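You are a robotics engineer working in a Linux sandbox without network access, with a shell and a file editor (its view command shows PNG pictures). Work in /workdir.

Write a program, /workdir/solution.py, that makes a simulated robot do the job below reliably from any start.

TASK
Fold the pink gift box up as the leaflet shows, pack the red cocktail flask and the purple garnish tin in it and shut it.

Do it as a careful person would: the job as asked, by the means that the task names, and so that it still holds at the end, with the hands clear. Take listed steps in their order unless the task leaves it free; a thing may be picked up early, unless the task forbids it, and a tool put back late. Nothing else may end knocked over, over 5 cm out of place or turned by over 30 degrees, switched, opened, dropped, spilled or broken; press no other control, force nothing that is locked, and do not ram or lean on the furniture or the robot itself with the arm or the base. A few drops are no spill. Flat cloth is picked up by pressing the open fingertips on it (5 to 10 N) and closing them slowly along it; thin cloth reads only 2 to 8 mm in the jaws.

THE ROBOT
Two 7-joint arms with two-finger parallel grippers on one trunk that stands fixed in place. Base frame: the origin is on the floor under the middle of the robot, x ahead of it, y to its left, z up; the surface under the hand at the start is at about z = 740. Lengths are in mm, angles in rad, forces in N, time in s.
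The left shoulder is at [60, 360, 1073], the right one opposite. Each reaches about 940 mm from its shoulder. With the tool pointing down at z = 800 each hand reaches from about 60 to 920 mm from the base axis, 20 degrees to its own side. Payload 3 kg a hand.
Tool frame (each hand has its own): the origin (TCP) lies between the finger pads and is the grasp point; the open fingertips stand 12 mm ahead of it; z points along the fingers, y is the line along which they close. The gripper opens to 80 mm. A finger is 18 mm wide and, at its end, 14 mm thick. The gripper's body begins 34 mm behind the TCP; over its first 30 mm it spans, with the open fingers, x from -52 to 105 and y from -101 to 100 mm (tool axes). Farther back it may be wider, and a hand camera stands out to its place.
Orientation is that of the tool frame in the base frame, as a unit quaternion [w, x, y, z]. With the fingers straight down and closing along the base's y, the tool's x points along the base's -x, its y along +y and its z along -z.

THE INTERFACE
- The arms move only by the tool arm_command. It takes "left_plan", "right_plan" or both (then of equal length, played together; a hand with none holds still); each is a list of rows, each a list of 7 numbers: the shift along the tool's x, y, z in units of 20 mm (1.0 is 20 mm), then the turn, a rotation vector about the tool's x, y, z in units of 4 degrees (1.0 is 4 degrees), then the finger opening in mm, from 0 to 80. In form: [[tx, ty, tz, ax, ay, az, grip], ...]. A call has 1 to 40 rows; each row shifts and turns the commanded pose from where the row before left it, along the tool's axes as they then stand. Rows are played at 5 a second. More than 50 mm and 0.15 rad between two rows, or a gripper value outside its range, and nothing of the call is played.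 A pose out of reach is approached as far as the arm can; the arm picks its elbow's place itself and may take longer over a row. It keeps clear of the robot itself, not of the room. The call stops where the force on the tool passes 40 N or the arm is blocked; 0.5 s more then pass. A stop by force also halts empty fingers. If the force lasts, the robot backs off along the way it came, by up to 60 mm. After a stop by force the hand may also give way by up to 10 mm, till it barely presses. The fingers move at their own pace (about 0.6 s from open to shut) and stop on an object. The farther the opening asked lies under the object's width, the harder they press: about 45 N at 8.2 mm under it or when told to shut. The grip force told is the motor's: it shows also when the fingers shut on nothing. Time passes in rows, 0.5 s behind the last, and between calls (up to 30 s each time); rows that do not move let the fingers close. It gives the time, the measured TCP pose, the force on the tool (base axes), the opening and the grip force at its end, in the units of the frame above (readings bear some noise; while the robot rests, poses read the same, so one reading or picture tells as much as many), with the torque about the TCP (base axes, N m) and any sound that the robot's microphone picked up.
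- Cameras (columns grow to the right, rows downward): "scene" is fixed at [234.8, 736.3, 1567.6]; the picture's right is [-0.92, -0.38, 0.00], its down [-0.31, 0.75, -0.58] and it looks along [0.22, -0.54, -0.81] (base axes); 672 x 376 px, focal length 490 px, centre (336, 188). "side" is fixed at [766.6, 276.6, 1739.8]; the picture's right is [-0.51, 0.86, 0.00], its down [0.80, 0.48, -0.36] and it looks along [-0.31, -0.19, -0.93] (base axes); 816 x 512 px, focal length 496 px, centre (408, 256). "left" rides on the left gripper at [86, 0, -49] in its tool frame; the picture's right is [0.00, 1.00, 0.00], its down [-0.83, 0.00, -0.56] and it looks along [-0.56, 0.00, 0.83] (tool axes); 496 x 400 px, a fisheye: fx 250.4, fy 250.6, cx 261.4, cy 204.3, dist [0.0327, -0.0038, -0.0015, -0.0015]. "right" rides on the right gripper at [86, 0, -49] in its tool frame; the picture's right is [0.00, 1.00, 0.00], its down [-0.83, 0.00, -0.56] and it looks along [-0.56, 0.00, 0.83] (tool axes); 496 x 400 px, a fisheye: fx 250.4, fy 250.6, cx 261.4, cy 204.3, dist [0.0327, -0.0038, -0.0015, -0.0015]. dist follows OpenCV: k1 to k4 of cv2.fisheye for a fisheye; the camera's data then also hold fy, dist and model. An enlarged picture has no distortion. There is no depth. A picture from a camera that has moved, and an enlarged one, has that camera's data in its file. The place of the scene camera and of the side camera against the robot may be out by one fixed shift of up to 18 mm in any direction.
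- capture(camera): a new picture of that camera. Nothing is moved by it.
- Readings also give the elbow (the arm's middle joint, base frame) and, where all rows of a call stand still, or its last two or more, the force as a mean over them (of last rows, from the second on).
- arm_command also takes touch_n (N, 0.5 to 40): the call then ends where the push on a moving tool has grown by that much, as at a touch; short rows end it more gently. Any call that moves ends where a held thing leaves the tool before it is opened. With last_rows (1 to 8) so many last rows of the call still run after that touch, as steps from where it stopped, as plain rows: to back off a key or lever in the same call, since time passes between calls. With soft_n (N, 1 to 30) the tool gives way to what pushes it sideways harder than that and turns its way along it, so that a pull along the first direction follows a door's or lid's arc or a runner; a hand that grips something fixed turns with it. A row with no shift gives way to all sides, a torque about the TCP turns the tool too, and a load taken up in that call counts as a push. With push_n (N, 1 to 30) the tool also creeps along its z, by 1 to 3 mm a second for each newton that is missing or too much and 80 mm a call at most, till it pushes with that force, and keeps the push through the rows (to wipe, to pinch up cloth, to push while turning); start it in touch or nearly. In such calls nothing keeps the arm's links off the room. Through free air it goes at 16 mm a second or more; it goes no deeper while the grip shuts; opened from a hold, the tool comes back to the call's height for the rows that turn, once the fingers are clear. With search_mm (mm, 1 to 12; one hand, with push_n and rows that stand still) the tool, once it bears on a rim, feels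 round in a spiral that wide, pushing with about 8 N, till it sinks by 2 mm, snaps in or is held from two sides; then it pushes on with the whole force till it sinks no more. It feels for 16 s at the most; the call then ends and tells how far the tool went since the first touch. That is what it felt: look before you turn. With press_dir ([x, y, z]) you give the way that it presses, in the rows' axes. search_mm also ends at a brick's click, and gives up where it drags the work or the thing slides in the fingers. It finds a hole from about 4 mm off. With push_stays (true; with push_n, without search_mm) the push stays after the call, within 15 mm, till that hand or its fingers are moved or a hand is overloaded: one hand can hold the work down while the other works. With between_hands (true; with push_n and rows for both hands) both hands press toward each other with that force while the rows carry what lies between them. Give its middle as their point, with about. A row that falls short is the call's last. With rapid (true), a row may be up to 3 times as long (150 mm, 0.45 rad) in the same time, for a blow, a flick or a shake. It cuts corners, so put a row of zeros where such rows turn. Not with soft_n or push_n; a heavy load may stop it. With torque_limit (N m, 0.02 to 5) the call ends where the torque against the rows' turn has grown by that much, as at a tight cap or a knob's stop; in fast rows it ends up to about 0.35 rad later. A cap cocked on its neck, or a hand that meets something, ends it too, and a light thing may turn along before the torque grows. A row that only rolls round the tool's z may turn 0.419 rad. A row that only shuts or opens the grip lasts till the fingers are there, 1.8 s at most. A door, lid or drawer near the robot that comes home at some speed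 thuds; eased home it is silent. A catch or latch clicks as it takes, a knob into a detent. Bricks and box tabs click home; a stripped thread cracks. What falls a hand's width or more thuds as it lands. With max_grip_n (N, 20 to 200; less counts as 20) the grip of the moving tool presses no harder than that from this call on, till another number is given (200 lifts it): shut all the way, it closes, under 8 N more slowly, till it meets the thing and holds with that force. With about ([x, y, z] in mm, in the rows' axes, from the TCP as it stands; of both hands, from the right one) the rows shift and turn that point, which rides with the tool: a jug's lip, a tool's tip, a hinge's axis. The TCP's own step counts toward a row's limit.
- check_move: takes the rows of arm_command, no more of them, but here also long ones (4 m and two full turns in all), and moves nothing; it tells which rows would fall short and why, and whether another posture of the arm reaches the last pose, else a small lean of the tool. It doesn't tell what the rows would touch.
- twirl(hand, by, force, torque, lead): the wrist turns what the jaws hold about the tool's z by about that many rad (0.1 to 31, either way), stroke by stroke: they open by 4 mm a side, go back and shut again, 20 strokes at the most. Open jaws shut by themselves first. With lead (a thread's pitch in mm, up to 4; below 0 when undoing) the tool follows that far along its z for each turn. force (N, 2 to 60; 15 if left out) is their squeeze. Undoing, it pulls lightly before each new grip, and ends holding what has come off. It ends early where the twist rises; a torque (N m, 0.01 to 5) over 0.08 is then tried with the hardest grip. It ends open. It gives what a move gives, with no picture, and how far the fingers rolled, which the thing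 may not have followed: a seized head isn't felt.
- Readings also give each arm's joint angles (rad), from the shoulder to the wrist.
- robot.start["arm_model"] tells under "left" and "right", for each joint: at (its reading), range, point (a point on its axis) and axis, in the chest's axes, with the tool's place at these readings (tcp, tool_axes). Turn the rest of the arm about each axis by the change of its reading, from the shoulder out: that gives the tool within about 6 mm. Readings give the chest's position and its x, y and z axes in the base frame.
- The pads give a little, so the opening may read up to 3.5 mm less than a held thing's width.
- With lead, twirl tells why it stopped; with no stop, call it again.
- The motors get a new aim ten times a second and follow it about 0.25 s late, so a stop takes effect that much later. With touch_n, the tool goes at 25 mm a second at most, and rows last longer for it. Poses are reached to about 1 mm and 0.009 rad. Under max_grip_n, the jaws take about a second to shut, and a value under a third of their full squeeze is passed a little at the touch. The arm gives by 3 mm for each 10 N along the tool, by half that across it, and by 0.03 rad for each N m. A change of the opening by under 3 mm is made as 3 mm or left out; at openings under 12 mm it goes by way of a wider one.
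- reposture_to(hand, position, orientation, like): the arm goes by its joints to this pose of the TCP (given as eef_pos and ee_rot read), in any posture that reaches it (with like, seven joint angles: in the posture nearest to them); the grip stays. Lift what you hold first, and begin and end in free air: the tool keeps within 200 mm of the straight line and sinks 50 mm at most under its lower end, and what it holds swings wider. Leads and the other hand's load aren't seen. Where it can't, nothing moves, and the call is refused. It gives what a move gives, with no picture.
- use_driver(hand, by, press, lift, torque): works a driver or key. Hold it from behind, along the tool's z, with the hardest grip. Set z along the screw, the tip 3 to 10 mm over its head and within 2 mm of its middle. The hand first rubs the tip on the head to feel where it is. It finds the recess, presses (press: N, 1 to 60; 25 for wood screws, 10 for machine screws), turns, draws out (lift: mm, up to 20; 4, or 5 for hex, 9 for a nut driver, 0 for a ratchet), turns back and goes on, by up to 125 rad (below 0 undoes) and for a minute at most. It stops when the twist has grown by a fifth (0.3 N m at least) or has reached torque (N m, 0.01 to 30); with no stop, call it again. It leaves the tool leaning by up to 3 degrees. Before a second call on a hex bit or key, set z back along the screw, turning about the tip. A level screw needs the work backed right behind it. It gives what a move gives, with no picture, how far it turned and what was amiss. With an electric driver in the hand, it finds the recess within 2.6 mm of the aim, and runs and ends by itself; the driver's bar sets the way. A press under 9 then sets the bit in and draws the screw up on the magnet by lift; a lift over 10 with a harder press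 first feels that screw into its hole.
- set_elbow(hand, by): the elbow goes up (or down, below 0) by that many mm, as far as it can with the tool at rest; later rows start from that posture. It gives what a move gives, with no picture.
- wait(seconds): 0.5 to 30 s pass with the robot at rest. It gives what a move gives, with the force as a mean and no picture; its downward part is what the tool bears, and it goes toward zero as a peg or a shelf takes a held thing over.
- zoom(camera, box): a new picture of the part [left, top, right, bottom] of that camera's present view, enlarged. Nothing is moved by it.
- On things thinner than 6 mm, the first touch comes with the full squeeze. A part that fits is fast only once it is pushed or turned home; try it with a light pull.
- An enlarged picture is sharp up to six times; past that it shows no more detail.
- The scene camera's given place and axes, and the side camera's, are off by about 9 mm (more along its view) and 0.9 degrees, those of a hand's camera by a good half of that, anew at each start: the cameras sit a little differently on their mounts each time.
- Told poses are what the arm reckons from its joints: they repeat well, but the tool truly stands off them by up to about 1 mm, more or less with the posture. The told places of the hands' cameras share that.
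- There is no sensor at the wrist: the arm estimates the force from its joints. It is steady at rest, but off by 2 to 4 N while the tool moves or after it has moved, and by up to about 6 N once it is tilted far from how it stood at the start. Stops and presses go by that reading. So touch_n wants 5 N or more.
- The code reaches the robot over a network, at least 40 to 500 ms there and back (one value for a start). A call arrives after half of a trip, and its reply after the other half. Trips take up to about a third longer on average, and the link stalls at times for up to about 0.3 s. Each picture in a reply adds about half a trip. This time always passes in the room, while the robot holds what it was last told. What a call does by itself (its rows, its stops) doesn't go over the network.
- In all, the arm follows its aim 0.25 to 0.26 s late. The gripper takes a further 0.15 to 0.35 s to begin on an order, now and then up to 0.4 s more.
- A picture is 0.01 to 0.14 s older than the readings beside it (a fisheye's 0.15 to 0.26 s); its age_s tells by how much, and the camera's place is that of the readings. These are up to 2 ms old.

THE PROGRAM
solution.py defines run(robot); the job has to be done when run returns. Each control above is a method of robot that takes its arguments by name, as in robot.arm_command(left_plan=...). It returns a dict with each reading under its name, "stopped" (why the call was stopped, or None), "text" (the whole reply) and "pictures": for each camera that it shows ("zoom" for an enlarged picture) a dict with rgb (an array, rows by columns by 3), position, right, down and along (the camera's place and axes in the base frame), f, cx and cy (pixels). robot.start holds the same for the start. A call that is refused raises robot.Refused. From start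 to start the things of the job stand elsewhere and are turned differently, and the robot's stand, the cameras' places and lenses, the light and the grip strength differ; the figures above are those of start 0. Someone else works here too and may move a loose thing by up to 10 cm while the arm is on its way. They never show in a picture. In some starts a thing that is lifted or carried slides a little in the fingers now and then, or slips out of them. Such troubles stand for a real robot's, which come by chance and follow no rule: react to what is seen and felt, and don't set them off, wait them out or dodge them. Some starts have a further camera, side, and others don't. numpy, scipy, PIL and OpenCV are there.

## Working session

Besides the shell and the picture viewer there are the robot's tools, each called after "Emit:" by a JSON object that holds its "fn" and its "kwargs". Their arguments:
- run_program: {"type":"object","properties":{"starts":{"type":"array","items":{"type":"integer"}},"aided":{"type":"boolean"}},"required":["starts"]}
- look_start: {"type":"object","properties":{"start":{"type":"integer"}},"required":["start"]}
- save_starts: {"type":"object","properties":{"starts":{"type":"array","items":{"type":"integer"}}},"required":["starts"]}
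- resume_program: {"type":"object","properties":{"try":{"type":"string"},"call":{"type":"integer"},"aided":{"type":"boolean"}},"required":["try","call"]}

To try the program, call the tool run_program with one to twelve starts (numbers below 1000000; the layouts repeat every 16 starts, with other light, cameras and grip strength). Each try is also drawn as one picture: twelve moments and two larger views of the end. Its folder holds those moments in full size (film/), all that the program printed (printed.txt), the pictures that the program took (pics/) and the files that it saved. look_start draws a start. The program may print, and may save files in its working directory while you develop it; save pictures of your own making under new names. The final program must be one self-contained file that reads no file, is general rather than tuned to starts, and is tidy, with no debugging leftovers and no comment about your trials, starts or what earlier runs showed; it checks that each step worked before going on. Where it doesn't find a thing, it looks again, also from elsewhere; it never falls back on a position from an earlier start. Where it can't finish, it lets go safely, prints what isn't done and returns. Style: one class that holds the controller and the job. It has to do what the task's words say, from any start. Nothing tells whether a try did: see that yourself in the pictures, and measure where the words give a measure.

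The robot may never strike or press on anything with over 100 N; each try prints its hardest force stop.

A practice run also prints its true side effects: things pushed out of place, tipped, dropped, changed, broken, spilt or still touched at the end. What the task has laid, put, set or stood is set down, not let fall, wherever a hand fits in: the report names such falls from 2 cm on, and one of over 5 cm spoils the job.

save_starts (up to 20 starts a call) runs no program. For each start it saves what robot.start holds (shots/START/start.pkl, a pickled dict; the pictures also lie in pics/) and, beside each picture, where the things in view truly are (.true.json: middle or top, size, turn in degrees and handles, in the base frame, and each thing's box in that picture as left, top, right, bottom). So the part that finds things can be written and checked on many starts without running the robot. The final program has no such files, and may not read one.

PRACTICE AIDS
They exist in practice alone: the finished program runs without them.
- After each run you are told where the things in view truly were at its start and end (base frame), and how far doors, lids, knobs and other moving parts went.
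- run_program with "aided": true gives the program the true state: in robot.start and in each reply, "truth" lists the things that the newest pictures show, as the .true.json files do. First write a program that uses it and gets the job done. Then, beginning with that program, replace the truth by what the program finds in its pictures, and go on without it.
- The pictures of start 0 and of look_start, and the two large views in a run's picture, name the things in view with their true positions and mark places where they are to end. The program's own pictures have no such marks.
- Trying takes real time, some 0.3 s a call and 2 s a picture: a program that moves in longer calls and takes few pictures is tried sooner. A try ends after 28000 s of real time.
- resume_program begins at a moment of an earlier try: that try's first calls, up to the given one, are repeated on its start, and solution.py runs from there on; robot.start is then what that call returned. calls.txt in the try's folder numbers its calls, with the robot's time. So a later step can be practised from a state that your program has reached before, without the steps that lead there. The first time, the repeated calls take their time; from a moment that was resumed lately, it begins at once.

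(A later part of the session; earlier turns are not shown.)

```bash
cd /workdir; cat src/a_head.py src/a2_init.py src/b_see.py src/b2_things.py
```

```text
"""Fold the pink gift box, pack the flask and the tin, and shut the lid.

Box axes: u runs from the lid end to the front, v across it, z up; the origin
is the middle of the base, on the table. Lengths are in mm, angles in degrees.
"""
import cv2
import numpy as np
from scipy.spatial.distance import cdist
from scipy.spatial.transform import Rotation

TABLE = 740.0
UP = np.array([0.0, 0.0, 1.0])
DOWN = np.diag([-1.0, 1.0, -1.0])   # fingers down, camera toward the robot
HANDS = ('left', 'right')
OTHER = {'left': 'right', 'right': 'left'}
SHOULDER = {'left': np.array([60.0, 360.0]), 'right': np.array([60.0, -360.0])}
PARK = {'left': np.array([440.0, 400.0, 1040.0]), 'right': np.array([440.0, -170.0, 1040.0])}
REACH = 785.0                       # of an upright hand, level from its shoulder

TIP = 12.0                          # fingertips ahead of the TCP
PAD_HALF = 8.8                      # half the width of a fingertip
PAD_THICK = 14.3
CARD_HALF = 1.4                     # half the thickness of the card
CREASE_Z = 1.5                      # creases above the table

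WALL = 53.0                         # from the foot crease to the top of a wall
SIDE_V, EAR_U, END_U = 76.5, 78.2, 81.5
LID, WING_V, WING, FLAP = 153.0, 72.3, 44.0, 43.8
FLAP_U = -END_U - WALL - LID
POSE = ('x', 'y', 'yaw')
MOUNT = {(hand, k): 6.0 if k < 3 else 0.6 for hand in HANDS for k in range(6)}   # how far a camera may be out

THINGS = {'flask': (52.0, 90.0), 'tin': (52.0, 52.0)}   # width and length of the body
THING_HEIGHT = 18.0
LEANS = (0, 15, 25, 35, 45)         # a hand that leans reaches farther
CAP = 19.0                          # of the flask, beyond its body

AREA = ((200.0, 1100.0), (-700.0, 850.0))   # where things are looked for
CELL, FINE_CELL = 5.0, 2.0
MAP_ORIGIN = np.array([340.0, 140.0])       # the base's middle in the map of panels
EDGE_NOISE = 2.0                            # pixels


def rot(axis, degrees):
    """Rotation matrix about an axis."""
    axis = np.asarray(axis, float)
    return cv2.Rodrigues(axis * (np.radians(degrees) / np.linalg.norm(axis)))[0]


def unit(degrees):
    """Unit vector in a plane."""
    return np.array([np.cos(np.radians(degrees)), np.sin(np.radians(degrees))])


def upright(heading):
    """Turn of a tool that points down with its camera toward a heading."""
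    return rot(UP, heading + 180) @ DOWN


def ramp(value, low, high):
    """0 at low, 1 at high and level beyond them."""
    return np.clip((value - low) / (high - low), 0, 1)


def part(kind, sign):
    """Name of the panel of a pair that lies on the given side of v."""
    return kind + ('+' if sign > 0 else '-')


def blank_panels():
    """The flat blank: name -> (parent, point on the crease, way out, outline).

    The side of an outline that closes it, last corner to first, is its crease.
    """
    def both(half):
        return half + [(u, -v) for u, v in half[::-1]]

    panels = {
        'base': (None, None, None, both([(-81.5, 76.5), (81.5, 76.5)])),
        'front': ('base', (81.5, 0), (1, 0), both([(81.5, 77.8), (134.5, 77.8)])),
        'rim': ('front', (134.5, 0), (1, 0), both([(134.5, 75.0), (141.3, 75.0)])),
        'inner': ('rim', (141.3, 0), (1, 0), both(
            [(141.3, 73.8), (191.4, 70.8), (191.4, 59), (194.4, 57), (194.4, 26), (191.4, 24)])),
        'back': ('base', (-81.5, 0), (-1, 0), both([(-81.5, 76.3), (-134.5, 76.3)])),
        'lid': ('back', (-134.5, 0), (-1, 0), both([(-134.5, 73.0), (-288.3, 73.0)])),
        'flap': ('lid', (-288.0, 0), (-1, 0), both([(-288.3, 67), (-332.1, 55.3)])),
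    }
    side = [(-78.2, 76.5), (-78.2, 129.3), (78.2, 129.3), (78.2, 76.5)]
    wing = [(-141.8, 72.3), (-143.8, 81), (-150.2, 90), (-160.3, 99), (-174, 108),
            (-190, 116.3), (-263.8, 116.3), (-281, 72.3)]
    for sv in (1, -1):
        panels[part('side', sv)] = ('base', (0, sv * SIDE_V), (0, sv), [(u, sv * v) for u, v in side])
        panels[part('wing', sv)] = ('lid', (0, sv * WING_V), (0, sv), [(u, sv * v) for u, v in wing])
        for su, kind, end in ((1, 'front ear', 137.3), (-1, 'back ear', 139.0)):
            ear = [(78.2, 79.5), (end, 79.5), (end, 117.3), (end - 19.8, 127.5), (78.2, 127.5)]
            panels[part(kind, sv)] = (part('side', sv), (su * EAR_U, 0), (su, 0),
                                      [(su * u, sv * v) for u, v in ear])
    return panels


def outline_samples(panels, spacing=7.0):
    """Points along all outlines, with their tangents and outward normals.

    'kind' is 0 at a corner, 1 on a crease, 2 on a cut edge and 3 in a tab slot.
    """
    rows = []
    for index, (parent, _, _, outline) in enumerate(panels.values()):
        corners = np.array(outline, float)
        winding = np.sign(cv2.contourArea(corners.astype(np.float32), True))
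        for k, start in enumerate(corners):
            step = corners[(k + 1) % len(corners)] - start
            length = np.linalg.norm(step)
            along = step / length
            out = winding * np.array([along[1], -along[0]])
            joined = any(p[0] == list(panels)[index] and out @ p[2] > 0.99 for p in panels.values())
            kind = 1 if joined or parent is None or k == len(corners) - 1 else 2
            count = int(round(length / spacing))
            rows.append([*start, *along, *out, index, 0])
            rows += [[*(start + step * (j + 0.5) / count), *along, *out, index, kind] for j in range(count)]
    rows += [[74.5, sv * v, 0, 1, 1, 0, 0, 3] for sv in (1, -1) for v in np.arange(28, 57, spacing)]
    rows = np.array(rows)

    def spatial(first):
        return np.column_stack([rows[:, first:first + 2], np.zeros(len(rows))])
    return {'at': spatial(0), 'along': spatial(2), 'out': spatial(4),
            'panel': rows[:, 6].astype(int), 'kind': rows[:, 7].astype(int)}


PANELS = blank_panels()
SAMPLES = outline_samples(PANELS)
RINGS = [np.flatnonzero((SAMPLES['panel'] == i) & (SAMPLES['kind'] < 3)) for i in range(len(PANELS))]


def read(image, pixels):
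    """Values of an image at sub-pixel places; zero outside of it."""
    grid = (np.asarray(pixels, np.float32) - 0.5).reshape(-1, pixels.shape[-2], 2)
    values = cv2.remap(image, grid[..., 0], grid[..., 1], cv2.INTER_LINEAR)
    return values.reshape(pixels.shape[:-1] + image.shape[2:])


class GiftBoxJob:
    """Sees with the two hand cameras, moves both arms and does the job step by step.

    One hand holds the card while the other folds a panel. Card springs back, so
    panels are bent past their place and held there for a while.
    """

    def __init__(self, robot):
        self.robot = robot
        self.reading = robot.start
        self.aim = {hand: self.pose(hand) for hand in HANDS}
        self.opening = {hand: float(np.clip(self.reading[hand + '_gripper_width'], 0, 80)) for hand in HANDS}
        self.holder = None          # the hand that holds the card
        self.clicks = self.tries = 0
        self.cast = {}              # the table's colour in each camera
        self.state = dict.fromkeys([*POSE, *PANELS, *MOUNT], 0.0)
        self.edge = self.table_end = self.station = None
        self.things = {}
        self.panel_map = np.zeros((280, 540), np.float32)
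        for index, panel in enumerate(PANELS.values()):
            cv2.fillPoly(self.panel_map, [np.rint(panel[3] + MAP_ORIGIN - 0.5).astype(np.int32)], index + 1)

    # ------------------------------------------------------------ pictures

    def make_view(self, hand, picture):
        """A hand camera's picture, with maps of the colours that matter."""
        rgb = cv2.GaussianBlur(picture['rgb'].astype(np.float32), (0, 0), 0.8)
        red, green, blue = cv2.split(rgb)
        light = (red + green + blue) / 3 + 10
        usable = light > 28
        usable[int(0.87 * len(usable)):] = False     # the gripper's body
        magenta = (red + blue - 2 * green) / light
        warmth = (red - blue) / light
        if hand not in self.cast:
            warm = usable & (warmth > np.percentile(warmth[usable], 60))
            wood = warm & (magenta < np.percentile(magenta[warm], 20) + 0.1)
            self.cast[hand] = np.median(magenta[wood]), np.median(warmth[wood])
        magenta -= self.cast[hand][0]
        warmth -= self.cast[hand][1]
        pink = ramp(magenta, 0.1, 0.26)
        level = np.clip(magenta, 0, 0.6) * usable
        groove = ramp(cv2.morphologyEx(level, cv2.MORPH_BLACKHAT, np.ones((9, 9), np.uint8)), 0.05, 0.3)
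        wood = ramp(warmth, -0.26, -0.16) * (1 - pink)
        maps = {'usable': 1, 'pink': pink, 'wood': wood, 'ink': magenta * light,
                'vote': 1.2 * pink - 0.8 * wood - 0.2,
                'groove': cv2.GaussianBlur(groove, (0, 0), 1.0),
                'orange': red - blue, 'yellow': (green - blue) / light,
                'flask': ramp(warmth, 0.0, 0.12) * ramp(magenta, 0.4, 0.6),
                'tin': ramp(warmth, -0.28, -0.38) * ramp(magenta, 0.08, 0.18) * (warmth > -1)}
        return {**picture, 'hand': hand,
                'axes': np.column_stack([picture['right'], picture['down'], picture['along']]),
                **{key: (value * usable).astype(np.float32) for key, value in maps.items()}}

    def camera(self, view, state=None):
        """Place and axes of a view's camera, corrected for how it sits on its mount."""
        mount = np.array([(state or self.state)[view['hand'], k] for k in range(6)])
        return view['position'] + view['axes'] @ mount[:3], view['axes'] @ cv2.Rodrigues(np.radians(mount[3:]))[0]

    def project(self, view, points, state=None):
        """Pixels of points in a fisheye view."""
        place, axes = self.camera(view, state)
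        x, y, z = np.moveaxis((points - place) @ axes, -1, 0)
        radius = np.hypot(x, y) + 1e-9
        angle = np.arctan2(radius, z)
        bend = np.polyval([*view['dist'][::-1], 1], np.minimum(angle, 1.4) ** 2)
        scale = angle * bend / radius
        return np.stack([view['cx'] + view['f'] * x * scale, view['cy'] + view['fy'] * y * scale], -1)

    def plan_view(self, view, key, height=0.0, cell=CELL):
        """One of a view's maps, laid out on a level plane: rows are x, columns y."""
        x, y = np.meshgrid(np.arange(*AREA[0], cell), np.arange(*AREA[1], cell), indexing='ij')
        return read(view[key], self.project(view, np.stack([x, y, np.full_like(x, TABLE + height)], -1)))

    # ------------------------------------------------------------ box model

    @staticmethod
    def panel_frames(state):
        """Turns and shifts that take each panel from the flat blank to its place."""
        frames = {'base': (rot(UP, state['yaw']), np.array([state['x'], state['y'], TABLE + CREASE_Z]))}
        for name, (parent, crease, out, _) in PANELS.items():
            if parent:
                turn, shift = frames[parent]
                fold, crease = rot((out[1], -out[0], 0), state[name]), np.array([*crease, 0.0])
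                frames[name] = turn @ fold, shift + turn @ (crease - fold @ crease)
        return np.array([f[0] for f in frames.values()]), np.array([f[1] for f in frames.values()])

    def outline(self, state, lift=0.0):
        """The outline samples in the room, raised off the middle of the card by lift."""
        turns, shifts = (a[SAMPLES['panel']] for a in self.panel_frames(state))
        return np.einsum('nij,nj->ni', turns, SAMPLES['at'] + np.outer(lift, UP)) + shifts

    def render(self, view, state):
        """What a view should show: the box's silhouette and the pixels of its outlines."""
        turns, shifts = self.panel_frames(state)
        eye = self.camera(view, state)[0]
        facing = np.sign(np.einsum('ni,ni->n', eye - shifts, turns[:, :, 2]))
        lift = CARD_HALF * facing[SAMPLES['panel']]
        pixels = self.project(view, self.outline(state, lift), state)
        mask = np.zeros(view['pink'].shape, np.uint8)
        for ring in RINGS:
            cv2.fillPoly(mask, [np.rint((pixels[ring] - 0.5) * 8).astype(np.int32)], 1, shift=3)
        return mask.astype(np.float32), pixels, lift

    def visible_edges(self, view, state):
        """Which outline samples no panel hides, and which of these show a cut face."""
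        turns, shifts = self.panel_frames(state)
        eye, points = self.camera(view, state)[0], self.outline(state)
        seen = SAMPLES['kind'] > 0
        for index, (turn, shift) in enumerate(zip(turns, shifts)):
            start, end = (points - shift) @ turn, (eye - shift) @ turn
            crosses = (start[:, 2] * end[2] < 0) & (np.abs(start[:, 2]) > 2)
            hit = start + (end - start) * (start[:, 2:] / (start[:, 2:] - end[2] + 1e-9))
            seen &= ~(crosses & (read(self.panel_map, hit[:, :2] + MAP_ORIGIN) == index + 1))
        sight = eye - points
        out = np.einsum('nij,nj->ni', turns[SAMPLES['panel']], SAMPLES['out'])
        width = 2 * CARD_HALF * view['f'] * np.einsum('ni,ni->n', out, sight) / np.einsum('ni,ni->n', sight, sight)
        cut = (SAMPLES['kind'] == 2) & (width > 1.3) & (points[:, 2] > TABLE + 8)
        return seen, seen & (cut | (SAMPLES['kind'] == 3))

    def agreement(self, views, state, grooves=False):
        """How well a state of the box explains the pink in the views."""
        score = 0.0
        for view in views:
            score += float(np.vdot(self.render(view, state)[0], view['vote']))
            if grooves:
                pixels = self.project(view, self.outline(state), state)
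                score += 40 * read(view['groove'], pixels)[self.visible_edges(view, state)[1]].sum()
        return score

    def match_edges(self, view, state, span):
        """Pair the model's edges with those that a view shows within span pixels.

        Gives the samples paired, their lifts, the pixels found, the directions
        searched, and how many samples the view plainly contradicts.
        """
        mask, pixels, lift = self.render(view, state)
        seen, cut = self.visible_edges(view, state)
        points = self.outline(state)
        along = np.einsum('nij,nj->ni', self.panel_frames(state)[0][SAMPLES['panel']], SAMPLES['along'])
        middles = self.project(view, points, state)
        tangent = self.project(view, points + along, state) - middles
        size = np.linalg.norm(tangent, axis=1, keepdims=True)
        tangent /= size + 1e-9
        normal = tangent[:, ::-1] * [1, -1]
        normal *= np.where(read(mask, pixels + 2 * normal) > read(mask, pixels - 2 * normal), -1, 1)[:, None]

        def covered(offset):
            return read(mask, pixels + offset * normal) > 0.5
        rim = seen & covered(-3) & ~covered(1.5) & ~covered(3.5) & ~covered(6) & (SAMPLES['kind'] < 3)
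        groove = cut & covered(-6) & covered(6)
        inside = cv2.erode(view['usable'], np.ones((3, 3)), borderValue=0)
        index = np.flatnonzero((rim | groove) & (size[:, 0] > 0.25) & (read(inside, pixels) > 0.5))
        if not len(index):
            return index, lift * 0, np.zeros((0, 2)), np.zeros((0, 2)), 0
        lift = np.where(rim | (SAMPLES['kind'] == 3), lift, 0.0)
        start = np.where(rim[:, None], pixels, self.project(view, self.outline(state, lift), state))[index]
        rim, normal, tangent = rim[index], normal[index], tangent[index]

        offsets = np.arange(-span - 5, span + 5.1, 0.5)
        lines = start[:, None] + offsets[:, None] * normal[:, None]
        ink, pink, wood, dark = (np.mean([read(view[key], lines + k * tangent[:, None]) for k in (-2, 0, 2)], 0)
                                 for key in ('ink', 'pink', 'wood', 'groove'))
        kernel = np.arange(-10, 11) * np.exp(-0.5 * (np.arange(-10, 11) / 2.5) ** 2)
        fall = cv2.filter2D(ink, -1, -kernel[None] / np.abs(kernel).sum())[:, 10:-10]
        step = np.clip(pink[:, 4:-16] - pink[:, 16:-4], 0, 1)
        response = np.where(rim[:, None], fall * (step > 0.5) / 8, dark[:, 10:-10] * 3)
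        offsets = offsets[10:-10]
        best = np.argmax(response * (1 - 0.5 * (offsets / span) ** 2), axis=1)
        rows = np.arange(len(best))
        near = np.abs(np.arange(len(offsets)) - best[:, None]) <= 4
        weight = np.clip(response - 0.6 * response[rows, best][:, None], 0, None) * near + 1e-9
        found = start + normal * ((weight @ offsets) / weight.sum(1))[:, None]
        good = (response[rows, best] > 0.6) & (best > 0) & (best < len(offsets) - 1)
        middle = pink.shape[1] // 2
        wrong = rim & ~good & ((wood[:, middle - 9] > 0.6) | (pink[:, middle + 9] > 0.6))
        return index[good], lift, found[good], normal[good], int(wrong.sum())

    def refine(self, views, state, spread, spans=(9, 5, 3, 3)):
        """Fit the named values to the edges in the views; spread is how far each may be off.

        Gives the state, the uncertainty of each value, the number of edge points
        that agree with it and their share of all that say anything.
        """
        names, prior, state = list(spread), dict(state), dict(state)
        sigma = np.array([spread[n] for n in names], float)
        for span in spans:
            pairs = [self.match_edges(view, state, span) for view in views]

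            def misfit(trial):
                return np.concatenate([
                    np.einsum('ni,ni->n', self.project(view, self.outline(trial, lift)[index], trial) - found, normal)
                    for view, (index, lift, found, normal, _) in zip(views, pairs)])
            error = misfit(state)
            slope = np.column_stack([(misfit({**state, n: state[n] + 0.05}) - error) / 0.05 for n in names])
            gone = np.array([state[n] - prior[n] for n in names])
            change = np.zeros(len(names))
            for scale in (span, span / 2, span / 4, span / 4):
                weight = 1 / (1 + ((error + slope @ change) / scale) ** 2) ** 2 / EDGE_NOISE ** 2
                stiffness = slope.T @ (slope * weight[:, None]) + np.diag(sigma ** -2)
                change = -np.linalg.solve(stiffness, slope.T @ (weight * error) + gone / sigma ** 2)
            for name, delta in zip(names, change):
                state[name] += delta
        error = np.abs(error + slope @ change)
        agree = int((error < 2).sum())
        share = agree / max(1, len(error) + sum(pair[4] for pair in pairs))
        return state, dict(zip(names, np.sqrt(np.diag(np.linalg.inv(stiffness))))), agree, share

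    def slide(self, views, state, steps=(12, 6, 3)):
        """Shift and turn the model for as long as it covers the pink better."""
        best = self.agreement(views, state)
        for step in steps:
            for _ in range(12):
                trials = [{**state, name: state[name] + sign * step / (4 if name == 'yaw' else 1)}
                          for name in POSE for sign in (1, -1)]
                scores = [self.agreement(views, trial) for trial in trials]
                if max(scores) <= best:
                    break
                best, state = max(scores), trials[int(np.argmax(scores))]
        return state

    def scan(self, views, state, name, low, high):
        """The fold angle within the bounds that suits the views best."""
        angles = np.arange(low, high + 1, 3.0)
        scores = [self.agreement(views, {**state, name: a}, True) - 0.5 * abs(a - state[name]) for a in angles]
        return {**state, name: float(angles[int(np.argmax(scores))])}

    def search_table(self, views, state):
        """Look for the box, folded as it is, all over the table."""
        votes = np.mean([self.plan_view(view, 'vote', 3) for view in views], 0).astype(np.float32)
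        half = int(350 / CELL)
        votes = cv2.copyMakeBorder(votes, half, half, half, half, cv2.BORDER_CONSTANT, value=0)
        found = []
        for yaw in range(0, 360, 5):
            points = self.outline({**state, 'x': 0, 'y': 0, 'yaw': yaw})[:, 1::-1] / CELL + half
            stamp = np.zeros((2 * half + 1,) * 2, np.float32)
            for ring in RINGS:
                cv2.fillPoly(stamp, [np.rint(points[ring]).astype(np.int32)], 1)
            _, score, _, (column, row) = cv2.minMaxLoc(cv2.matchTemplate(votes, stamp, cv2.TM_CCORR))
            found.append((score, yaw, AREA[0][0] + row * CELL, AREA[1][0] + column * CELL))
        first = max(found)
        opposite = max(f for f in found if abs((f[1] - first[1]) % 360 - 180) < 30)
        trials = [self.slide(views, {**state, 'x': x, 'y': y, 'yaw': yaw}) for _, yaw, x, y in (first, opposite)]
        return max(trials, key=lambda trial: self.agreement(views, trial))

    # ------------------------------------------------------------ table, flask and tin

    def find_table(self, views):
        """Where the table's near edge (x) and its right end (y) are."""
        rise_x = rise_y = 0
        for view in views:
            orange = self.plan_view(view, 'orange')
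            known = (self.plan_view(view, 'usable') > 0.99) & (self.plan_view(view, 'pink') < 0.1)
            rise_x = rise_x + (orange[2:] - orange[:-2]) * (known[2:] & known[:-2])
            rise_y = rise_y + (orange[:, 2:] - orange[:, :-2]) * (known[:, 2:] & known[:, :-2])
        x, y = (np.arange(*span, CELL)[1:-1] for span in AREA)
        row = np.argmax(rise_x.sum(1) * (x < self.state['x']))
        column = np.argmax(rise_y[row:row + 80].sum(0) * (y < self.state['y'] - 150))
        return x[row], y[column]

    def find_thing(self, views, name):
        """Middle and heading of the flask's or the tin's body, or None if no view shows it.

        The flask heads toward its cap.
        """
        width, length = THINGS[name]
        best, found = 30.0, None
        for view in views:
            patch = (self.plan_view(view, name, THING_HEIGHT / 2, FINE_CELL) > 0.5).astype(np.uint8)
            patch = cv2.morphologyEx(patch, cv2.MORPH_CLOSE, np.ones((7, 7), np.uint8))
            eye = self.camera(view)[0]
            for contour in cv2.findContours(patch, cv2.RETR_EXTERNAL, cv2.CHAIN_APPROX_SIMPLE)[0]:
                corners = contour[:, 0, ::-1] * FINE_CELL + [AREA[0][0], AREA[1][0]]
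                middle, size, heading = cv2.minAreaRect(corners.astype(np.float32))
                heading += 90 * (size[1] > size[0])
                middle = np.array(middle, float)
                smear = np.linalg.norm(middle - eye[:2]) * THING_HEIGHT / (eye[2] - TABLE)
                excess = np.sort(size) + FINE_CELL - [width, length]
                doubt = np.abs(excess - np.clip(excess, 0, smear)).sum() * 1.5 + smear / 2
                if doubt < best and np.linalg.norm(middle - SHOULDER['right']) < REACH + 170:
                    sites = [[*(middle + sign * (length / 2 + k) * unit(heading)), TABLE + THING_HEIGHT / 2]
                             for sign in (1, -1) for k in (7, 11, 15)]
                    gold = read(view['yellow'], self.project(view, np.array(sites)))
                    best, found = doubt, (middle, heading + 180 * (gold[3:].sum() > gold[:3].sum()))
        return found
```

```bash
cd /workdir; cat src/c_move.py
```

```text
    # ------------------------------------------------------------ arms

    def call(self, control, **arguments):
        """Use one of the robot's controls and keep its readings."""
        try:
            reply = getattr(self.robot, control)(**arguments)
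        except self.robot.Refused as refusal:
            raise RuntimeError(f'the robot refused: {refusal}') from refusal
        if 'left_eef_pos' in reply:
            self.reading = reply
            self.clicks += sum(line.count('click') for line in reply['text'].splitlines() if line.startswith('heard'))
        return reply

    def pose(self, hand):
        """Measured place and turn of a tool."""
        w, x, y, z = self.reading[hand + '_ee_rot']
        return np.array(self.reading[hand + '_eef_pos'], float), Rotation.from_quat([x, y, z, w]).as_matrix()

    def force(self, hand):
        return np.array(self.reading.get(hand + '_mean force', self.reading[hand + '_ft_force']))

    def width(self, hand):
        return self.reading[hand + '_gripper_width']

    def tip_height(self, hand):
        """How far the lowest edge of a hand's fingertips is above the table."""
        place, axes = self.pose(hand)
        reach = np.abs(axes[2, :2]) @ [PAD_HALF, (self.width(hand) + PAD_THICK) / 2]
        return place[2] + TIP * axes[2, 2] - reach - TABLE

    def rows(self, hand, way, step, turn):
        """Rows that take a hand along a way of (place, turn) or (place, turn, opening)."""
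        (place, axes), opening, rows = self.aim[hand], self.opening[hand], []
        for goal, goal_axes, *change in way:
            opening = change[0] if change else opening
            spin = Rotation.from_matrix(axes.T @ goal_axes).as_rotvec()
            count = max(1, int(np.ceil(max(np.linalg.norm(goal - place) / step, np.linalg.norm(spin) / turn))))
            for _ in range(count):
                rows.append([*(axes.T @ (goal - place) / count / 20), *(np.degrees(spin) / count / 4), opening])
                axes = axes @ Rotation.from_rotvec(spin / count).as_matrix()
            place, axes = goal, goal_axes
        return [[float(value) for value in row] for row in rows], opening

    def play(self, ways, step=40.0, turn=0.14, rest=0, **options):
        """Move hands along their ways together, then rest for some rows; raises if they are stopped."""
        plans = {}
        for hand, way in ways.items():
            plans[hand], self.opening[hand] = self.rows(hand, way, step, turn)
            self.aim[hand] = way[-1][:2] if way else self.aim[hand]
        length = max(map(len, plans.values())) + rest
        for hand, plan in plans.items():
            plan += [[0.0] * 6 + [float(self.opening[hand])]] * (length - len(plan))
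        for first in range(0, length, 40):
            try:
                reply = self.call('arm_command', **options,
                                  **{hand + '_plan': plan[first:first + 40] for hand, plan in plans.items()})
                if reply['stopped'] or 'out of reach' in reply['text']:
                    raise RuntimeError(reply['stopped'] or 'a pose is out of reach')
            except RuntimeError:
                self.aim.update({hand: self.pose(hand) for hand in ways})
                raise

    def move(self, hand, way, **options):
        self.play({hand: way}, **options)

    def grip(self, hand, opening):
        """Open or shut the fingers; gives how far apart they end."""
        self.opening[hand] = opening
        self.move(hand, [], rest=2)
        return self.width(hand)

    def dwell(self, seconds):
        self.call('wait', seconds=seconds)

    def feasible(self, *legs):
        """Whether the arms can follow these (hand, way) legs, one hand after the other."""
        for step, turn in ((50, 0.15), (100, 0.3), (250, 0.7), (1000, 1.5)):
            parts = [self.rows(hand, way, step, turn)[0] for hand, way in legs]
            if sum(map(len, parts)) <= 40:
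                break
        plans = {hand + '_plan': [row if other == hand else [0.0] * 6 + [float(self.opening[hand])]
                                  for (other, _), rows in zip(legs, parts) for row in rows]
                 for hand, _ in legs}
        return not any('short' in key for key in self.call('check_move', **plans))

    @staticmethod
    def heading(hand, axes):
        """Where a hand's camera points round the vertical, counted within the range of its wrist."""
        low = -55 if hand == 'left' else 55
        return (np.degrees(np.arctan2(axes[1, 0] + axes[0, 1], axes[0, 0] - axes[1, 1])) - low) % 360 + low

    def routes(self, hand, goal, opening, lowest=130.0, margin=60.0):
        """Ways to a pose over the top of the box: straight, then by the hand's own side."""
        top = max(TABLE + lowest, self.outline(self.state)[:, 2].max() + margin)
        own = self.axes[:, 0] * (1 if hand == 'left' else -1)

        def raised(pose, extra=0.0):
            return np.array([*pose[0][:2], max(pose[0][2], top + extra)]), pose[1]

        def aside(pose):
            return pose[0] + own * max(0, 200 - own @ (pose[0] - self.at(0, 0, 0))), pose[1]

        def across(start, end):
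            first, last = self.heading(hand, start[1]), self.heading(hand, end[1])
            halfway = [((start[0] + end[0]) / 2, upright((first + last) / 2))] if abs(first - last) > 100 else []
            return [(*pose, opening) for pose in halfway + [end]]
        for extra in (0, 80):
            start, end = raised(self.aim[hand], extra), raised(goal, extra)
            yield [start, *across(start, end), goal]
            yield [start, aside(start), *across(aside(start), aside(end)), end, goal]

    def travel(self, hand, goal, opening=80.0, **options):
        """Go to a pose in free air by the first route that is open."""
        for way in self.routes(hand, goal, opening, **options):
            if self.feasible((hand, way)):
                self.move(hand, way, rest=2)
                self.aim[hand] = self.pose(hand)
                return
        raise RuntimeError(f'the {hand} hand finds no way')

    def rise(self, hand, height):
        """Take the load off a hand and lift it straight up."""
        place, axes = self.pose(hand)[0], self.aim[hand][1]
        self.move(hand, [(place, axes), (place + UP * height, axes)])

    def let_go(self, hand, opening=36.0, back=35.0, up=60.0):
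        """Open the fingers, draw them back along themselves and lift the hand."""
        self.move(hand, [(self.pose(hand)[0], self.aim[hand][1])])
        self.grip(hand, max(opening, self.opening[hand]))
        place, axes = self.aim[hand]
        place = place - axes[:, 2] * back
        self.move(hand, [(place, axes), (place + UP * up, axes)])

    def release(self):
        """The holding hand lets the card go."""
        hand, self.holder = self.holder, None
        if hand:
            if self.opening[hand] > 0:
                self.rise(hand, 90)
            else:
                self.let_go(hand)

    def park(self, *hands):
        """Take hands up to their places of rest, from where they see the table."""
        for hand in hands or sorted(HANDS, key=lambda name: -self.aim[name][0][2]):
            if np.linalg.norm(self.aim[hand][0] - PARK[hand]) > 20:
                self.travel(hand, (PARK[hand], DOWN))

    # ------------------------------------------------------------ poses at the box

    @property
    def facing(self):
        """1 while the front of the box points to the robot's left, else -1."""
        return 1 if unit(self.state['yaw'])[1] >= 0 else -1

    @property
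    def axes(self):
        """The box's axes, turned so that u points to the robot's left and v toward it."""
        return rot(UP, self.state['yaw'] + 90 * (1 - self.facing))

    def at(self, u, v, z):
        return np.array([self.state['x'], self.state['y'], TABLE]) + self.axes @ np.array([u, v, z], float)

    def side(self, sv):
        """Name of the near (1) or the far (-1) side wall."""
        return part('side', sv * self.facing)

    def tool(self, point, azimuth, lean_u=0.0, lean_v=0.0, spot=(0, 0, TIP)):
        """The pose that puts a spot of the tool on a point of the box.

        The camera points along the azimuth (0 is +u); the wrist leans toward +u and +v.
        """
        axes = self.axes @ rot((1, 0, 0), -lean_v) @ rot((0, 1, 0), lean_u) @ upright(azimuth)
        return self.at(*point) - axes @ np.array(spot, float), axes

    def on_tips(self, point, azimuth, lean):
        """The pose whose lowest edge of the fingertips is at a point."""
        slope = self.tool(point, azimuth, lean)[1][2, 0]
        return self.tool(point, azimuth, lean, spot=(-PAD_HALF * np.sign(round(slope, 2)), 0, TIP))

    def along_u(self, u, z, lean, offset):
        """The pose with the fingers closing along u and this offset from between their tips at (u, z)."""
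        sign = np.sign(self.tool((0, 0, 0), 90, lean)[1][:, 1] @ self.axes[:, 0])
        return self.tool((u, 0, z), 90, lean, spot=(0, sign * offset, TIP))

    def astride(self, u, azimuth, angle, radius, lean=0.0):
        """The pose astride the near side wall when that stands at an angle."""
        v, z = np.array([SIDE_V, CREASE_Z]) + radius * unit(angle)
        return self.tool((u, v, z), azimuth, lean, 90 - angle, (0, 0, 0))

    @staticmethod
    def swung(pose, centre, axis, degrees):
        """A pose turned about an axis through a centre."""
        turn = rot(axis, degrees)
        return centre + turn @ (pose[0] - centre), turn @ pose[1]

    # ------------------------------------------------------------ looking

    def capture(self, hand):
        return self.make_view(hand, self.call('capture', camera=hand)['pictures'][hand])

    def fit(self, views, state, panels=()):
        """Fit the box's pose and folds to views; gives the state, or None if they do not bear it out."""
        spread = {'x': 8.0, 'y': 8.0, 'yaw': 3.0}
        spread.update({name: 2.0 for name in PANELS if state[name] > 10})
        for last in (False, True):
            fitted = self.refine(views, state, spread, (14, 9, 5))[0]
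            for name in panels:
                fitted = self.scan(views, fitted, name, 0, 111)
            fitted, _, count, share = self.refine(views, fitted, {**spread, **dict.fromkeys(panels, 5.0)}, (5, 3, 3))
            if count >= 40 and share >= 0.7:
                return fitted
            if not last:
                state = self.slide(views, state)
        return None

    def observe(self, hand, *panels):
        """Measure the box, above all these panels, from where a hand is; gives how far it had moved."""
        state = self.fit([self.capture(hand)], self.state, panels)
        if state is None:
            raise RuntimeError('the box does not look as it should')
        moved = np.hypot(state['x'] - self.state['x'], state['y'] - self.state['y'])
        moved += 2 * abs(state['yaw'] - self.state['yaw'])
        self.state = state
        return moved

    def look(self, hand, *panels, end=False):
        """Take a hand to its own end of the box, clear of the other hand, and measure the box."""
        if hand == 'left':
            viewpoint = self.tool((210, 20, 140), 0)
        elif self.state['back'] > 8:
            viewpoint = self.tool((-200, 70, 260), 90)
        else:
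            viewpoint = self.tool((-390, 40, 140), 135) if end else self.tool((-200, 20, 140), 180)
        if np.linalg.norm(viewpoint[0] - self.aim[hand][0]) > 15:
            self.travel(hand, viewpoint)
        self.observe(hand, *panels)

    def approach(self, hand, goal, opening, *panels):
        """Travel to a pose over the box and make sure that the box is still there."""
        self.travel(hand, goal, opening)
        if self.observe(hand, *panels) > 25:
            raise RuntimeError('the box has been moved')

    def overviews(self):
        """Pairs of pictures of the table, from the places of rest and then from elsewhere."""
        self.park()
        for shift in ((0, 0, 0), (120, -120, 40), (60, 120, 40), (-70, 0, 80)):
            if any(shift):
                self.play({hand: [(PARK[hand] + shift, DOWN)] for hand in HANDS}, rest=2)
            yield [self.capture(hand) for hand in HANDS]

    def find_box(self, *panels):
        """Find the box again from above, wherever it is."""
        for views in self.overviews():
            state = self.fit(views, self.state, panels) or self.fit(views, self.search_table(views, self.state), panels)
            if state:
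                self.state = state
                return
        raise RuntimeError('the box is not to be seen')

    def find(self, name):
        """Find the flask or the tin, first from where the right hand is."""
        found = self.find_thing([self.capture('right')], name)
        if not found:
            found = next(filter(None, (self.find_thing(views, name) for views in self.overviews())), None)
        if not found:
            raise RuntimeError(f'the {name} is not to be seen')
        moved = np.linalg.norm(found[0] - self.things[name][0]) if name in self.things else np.inf
        self.things[name] = found
        return moved
```

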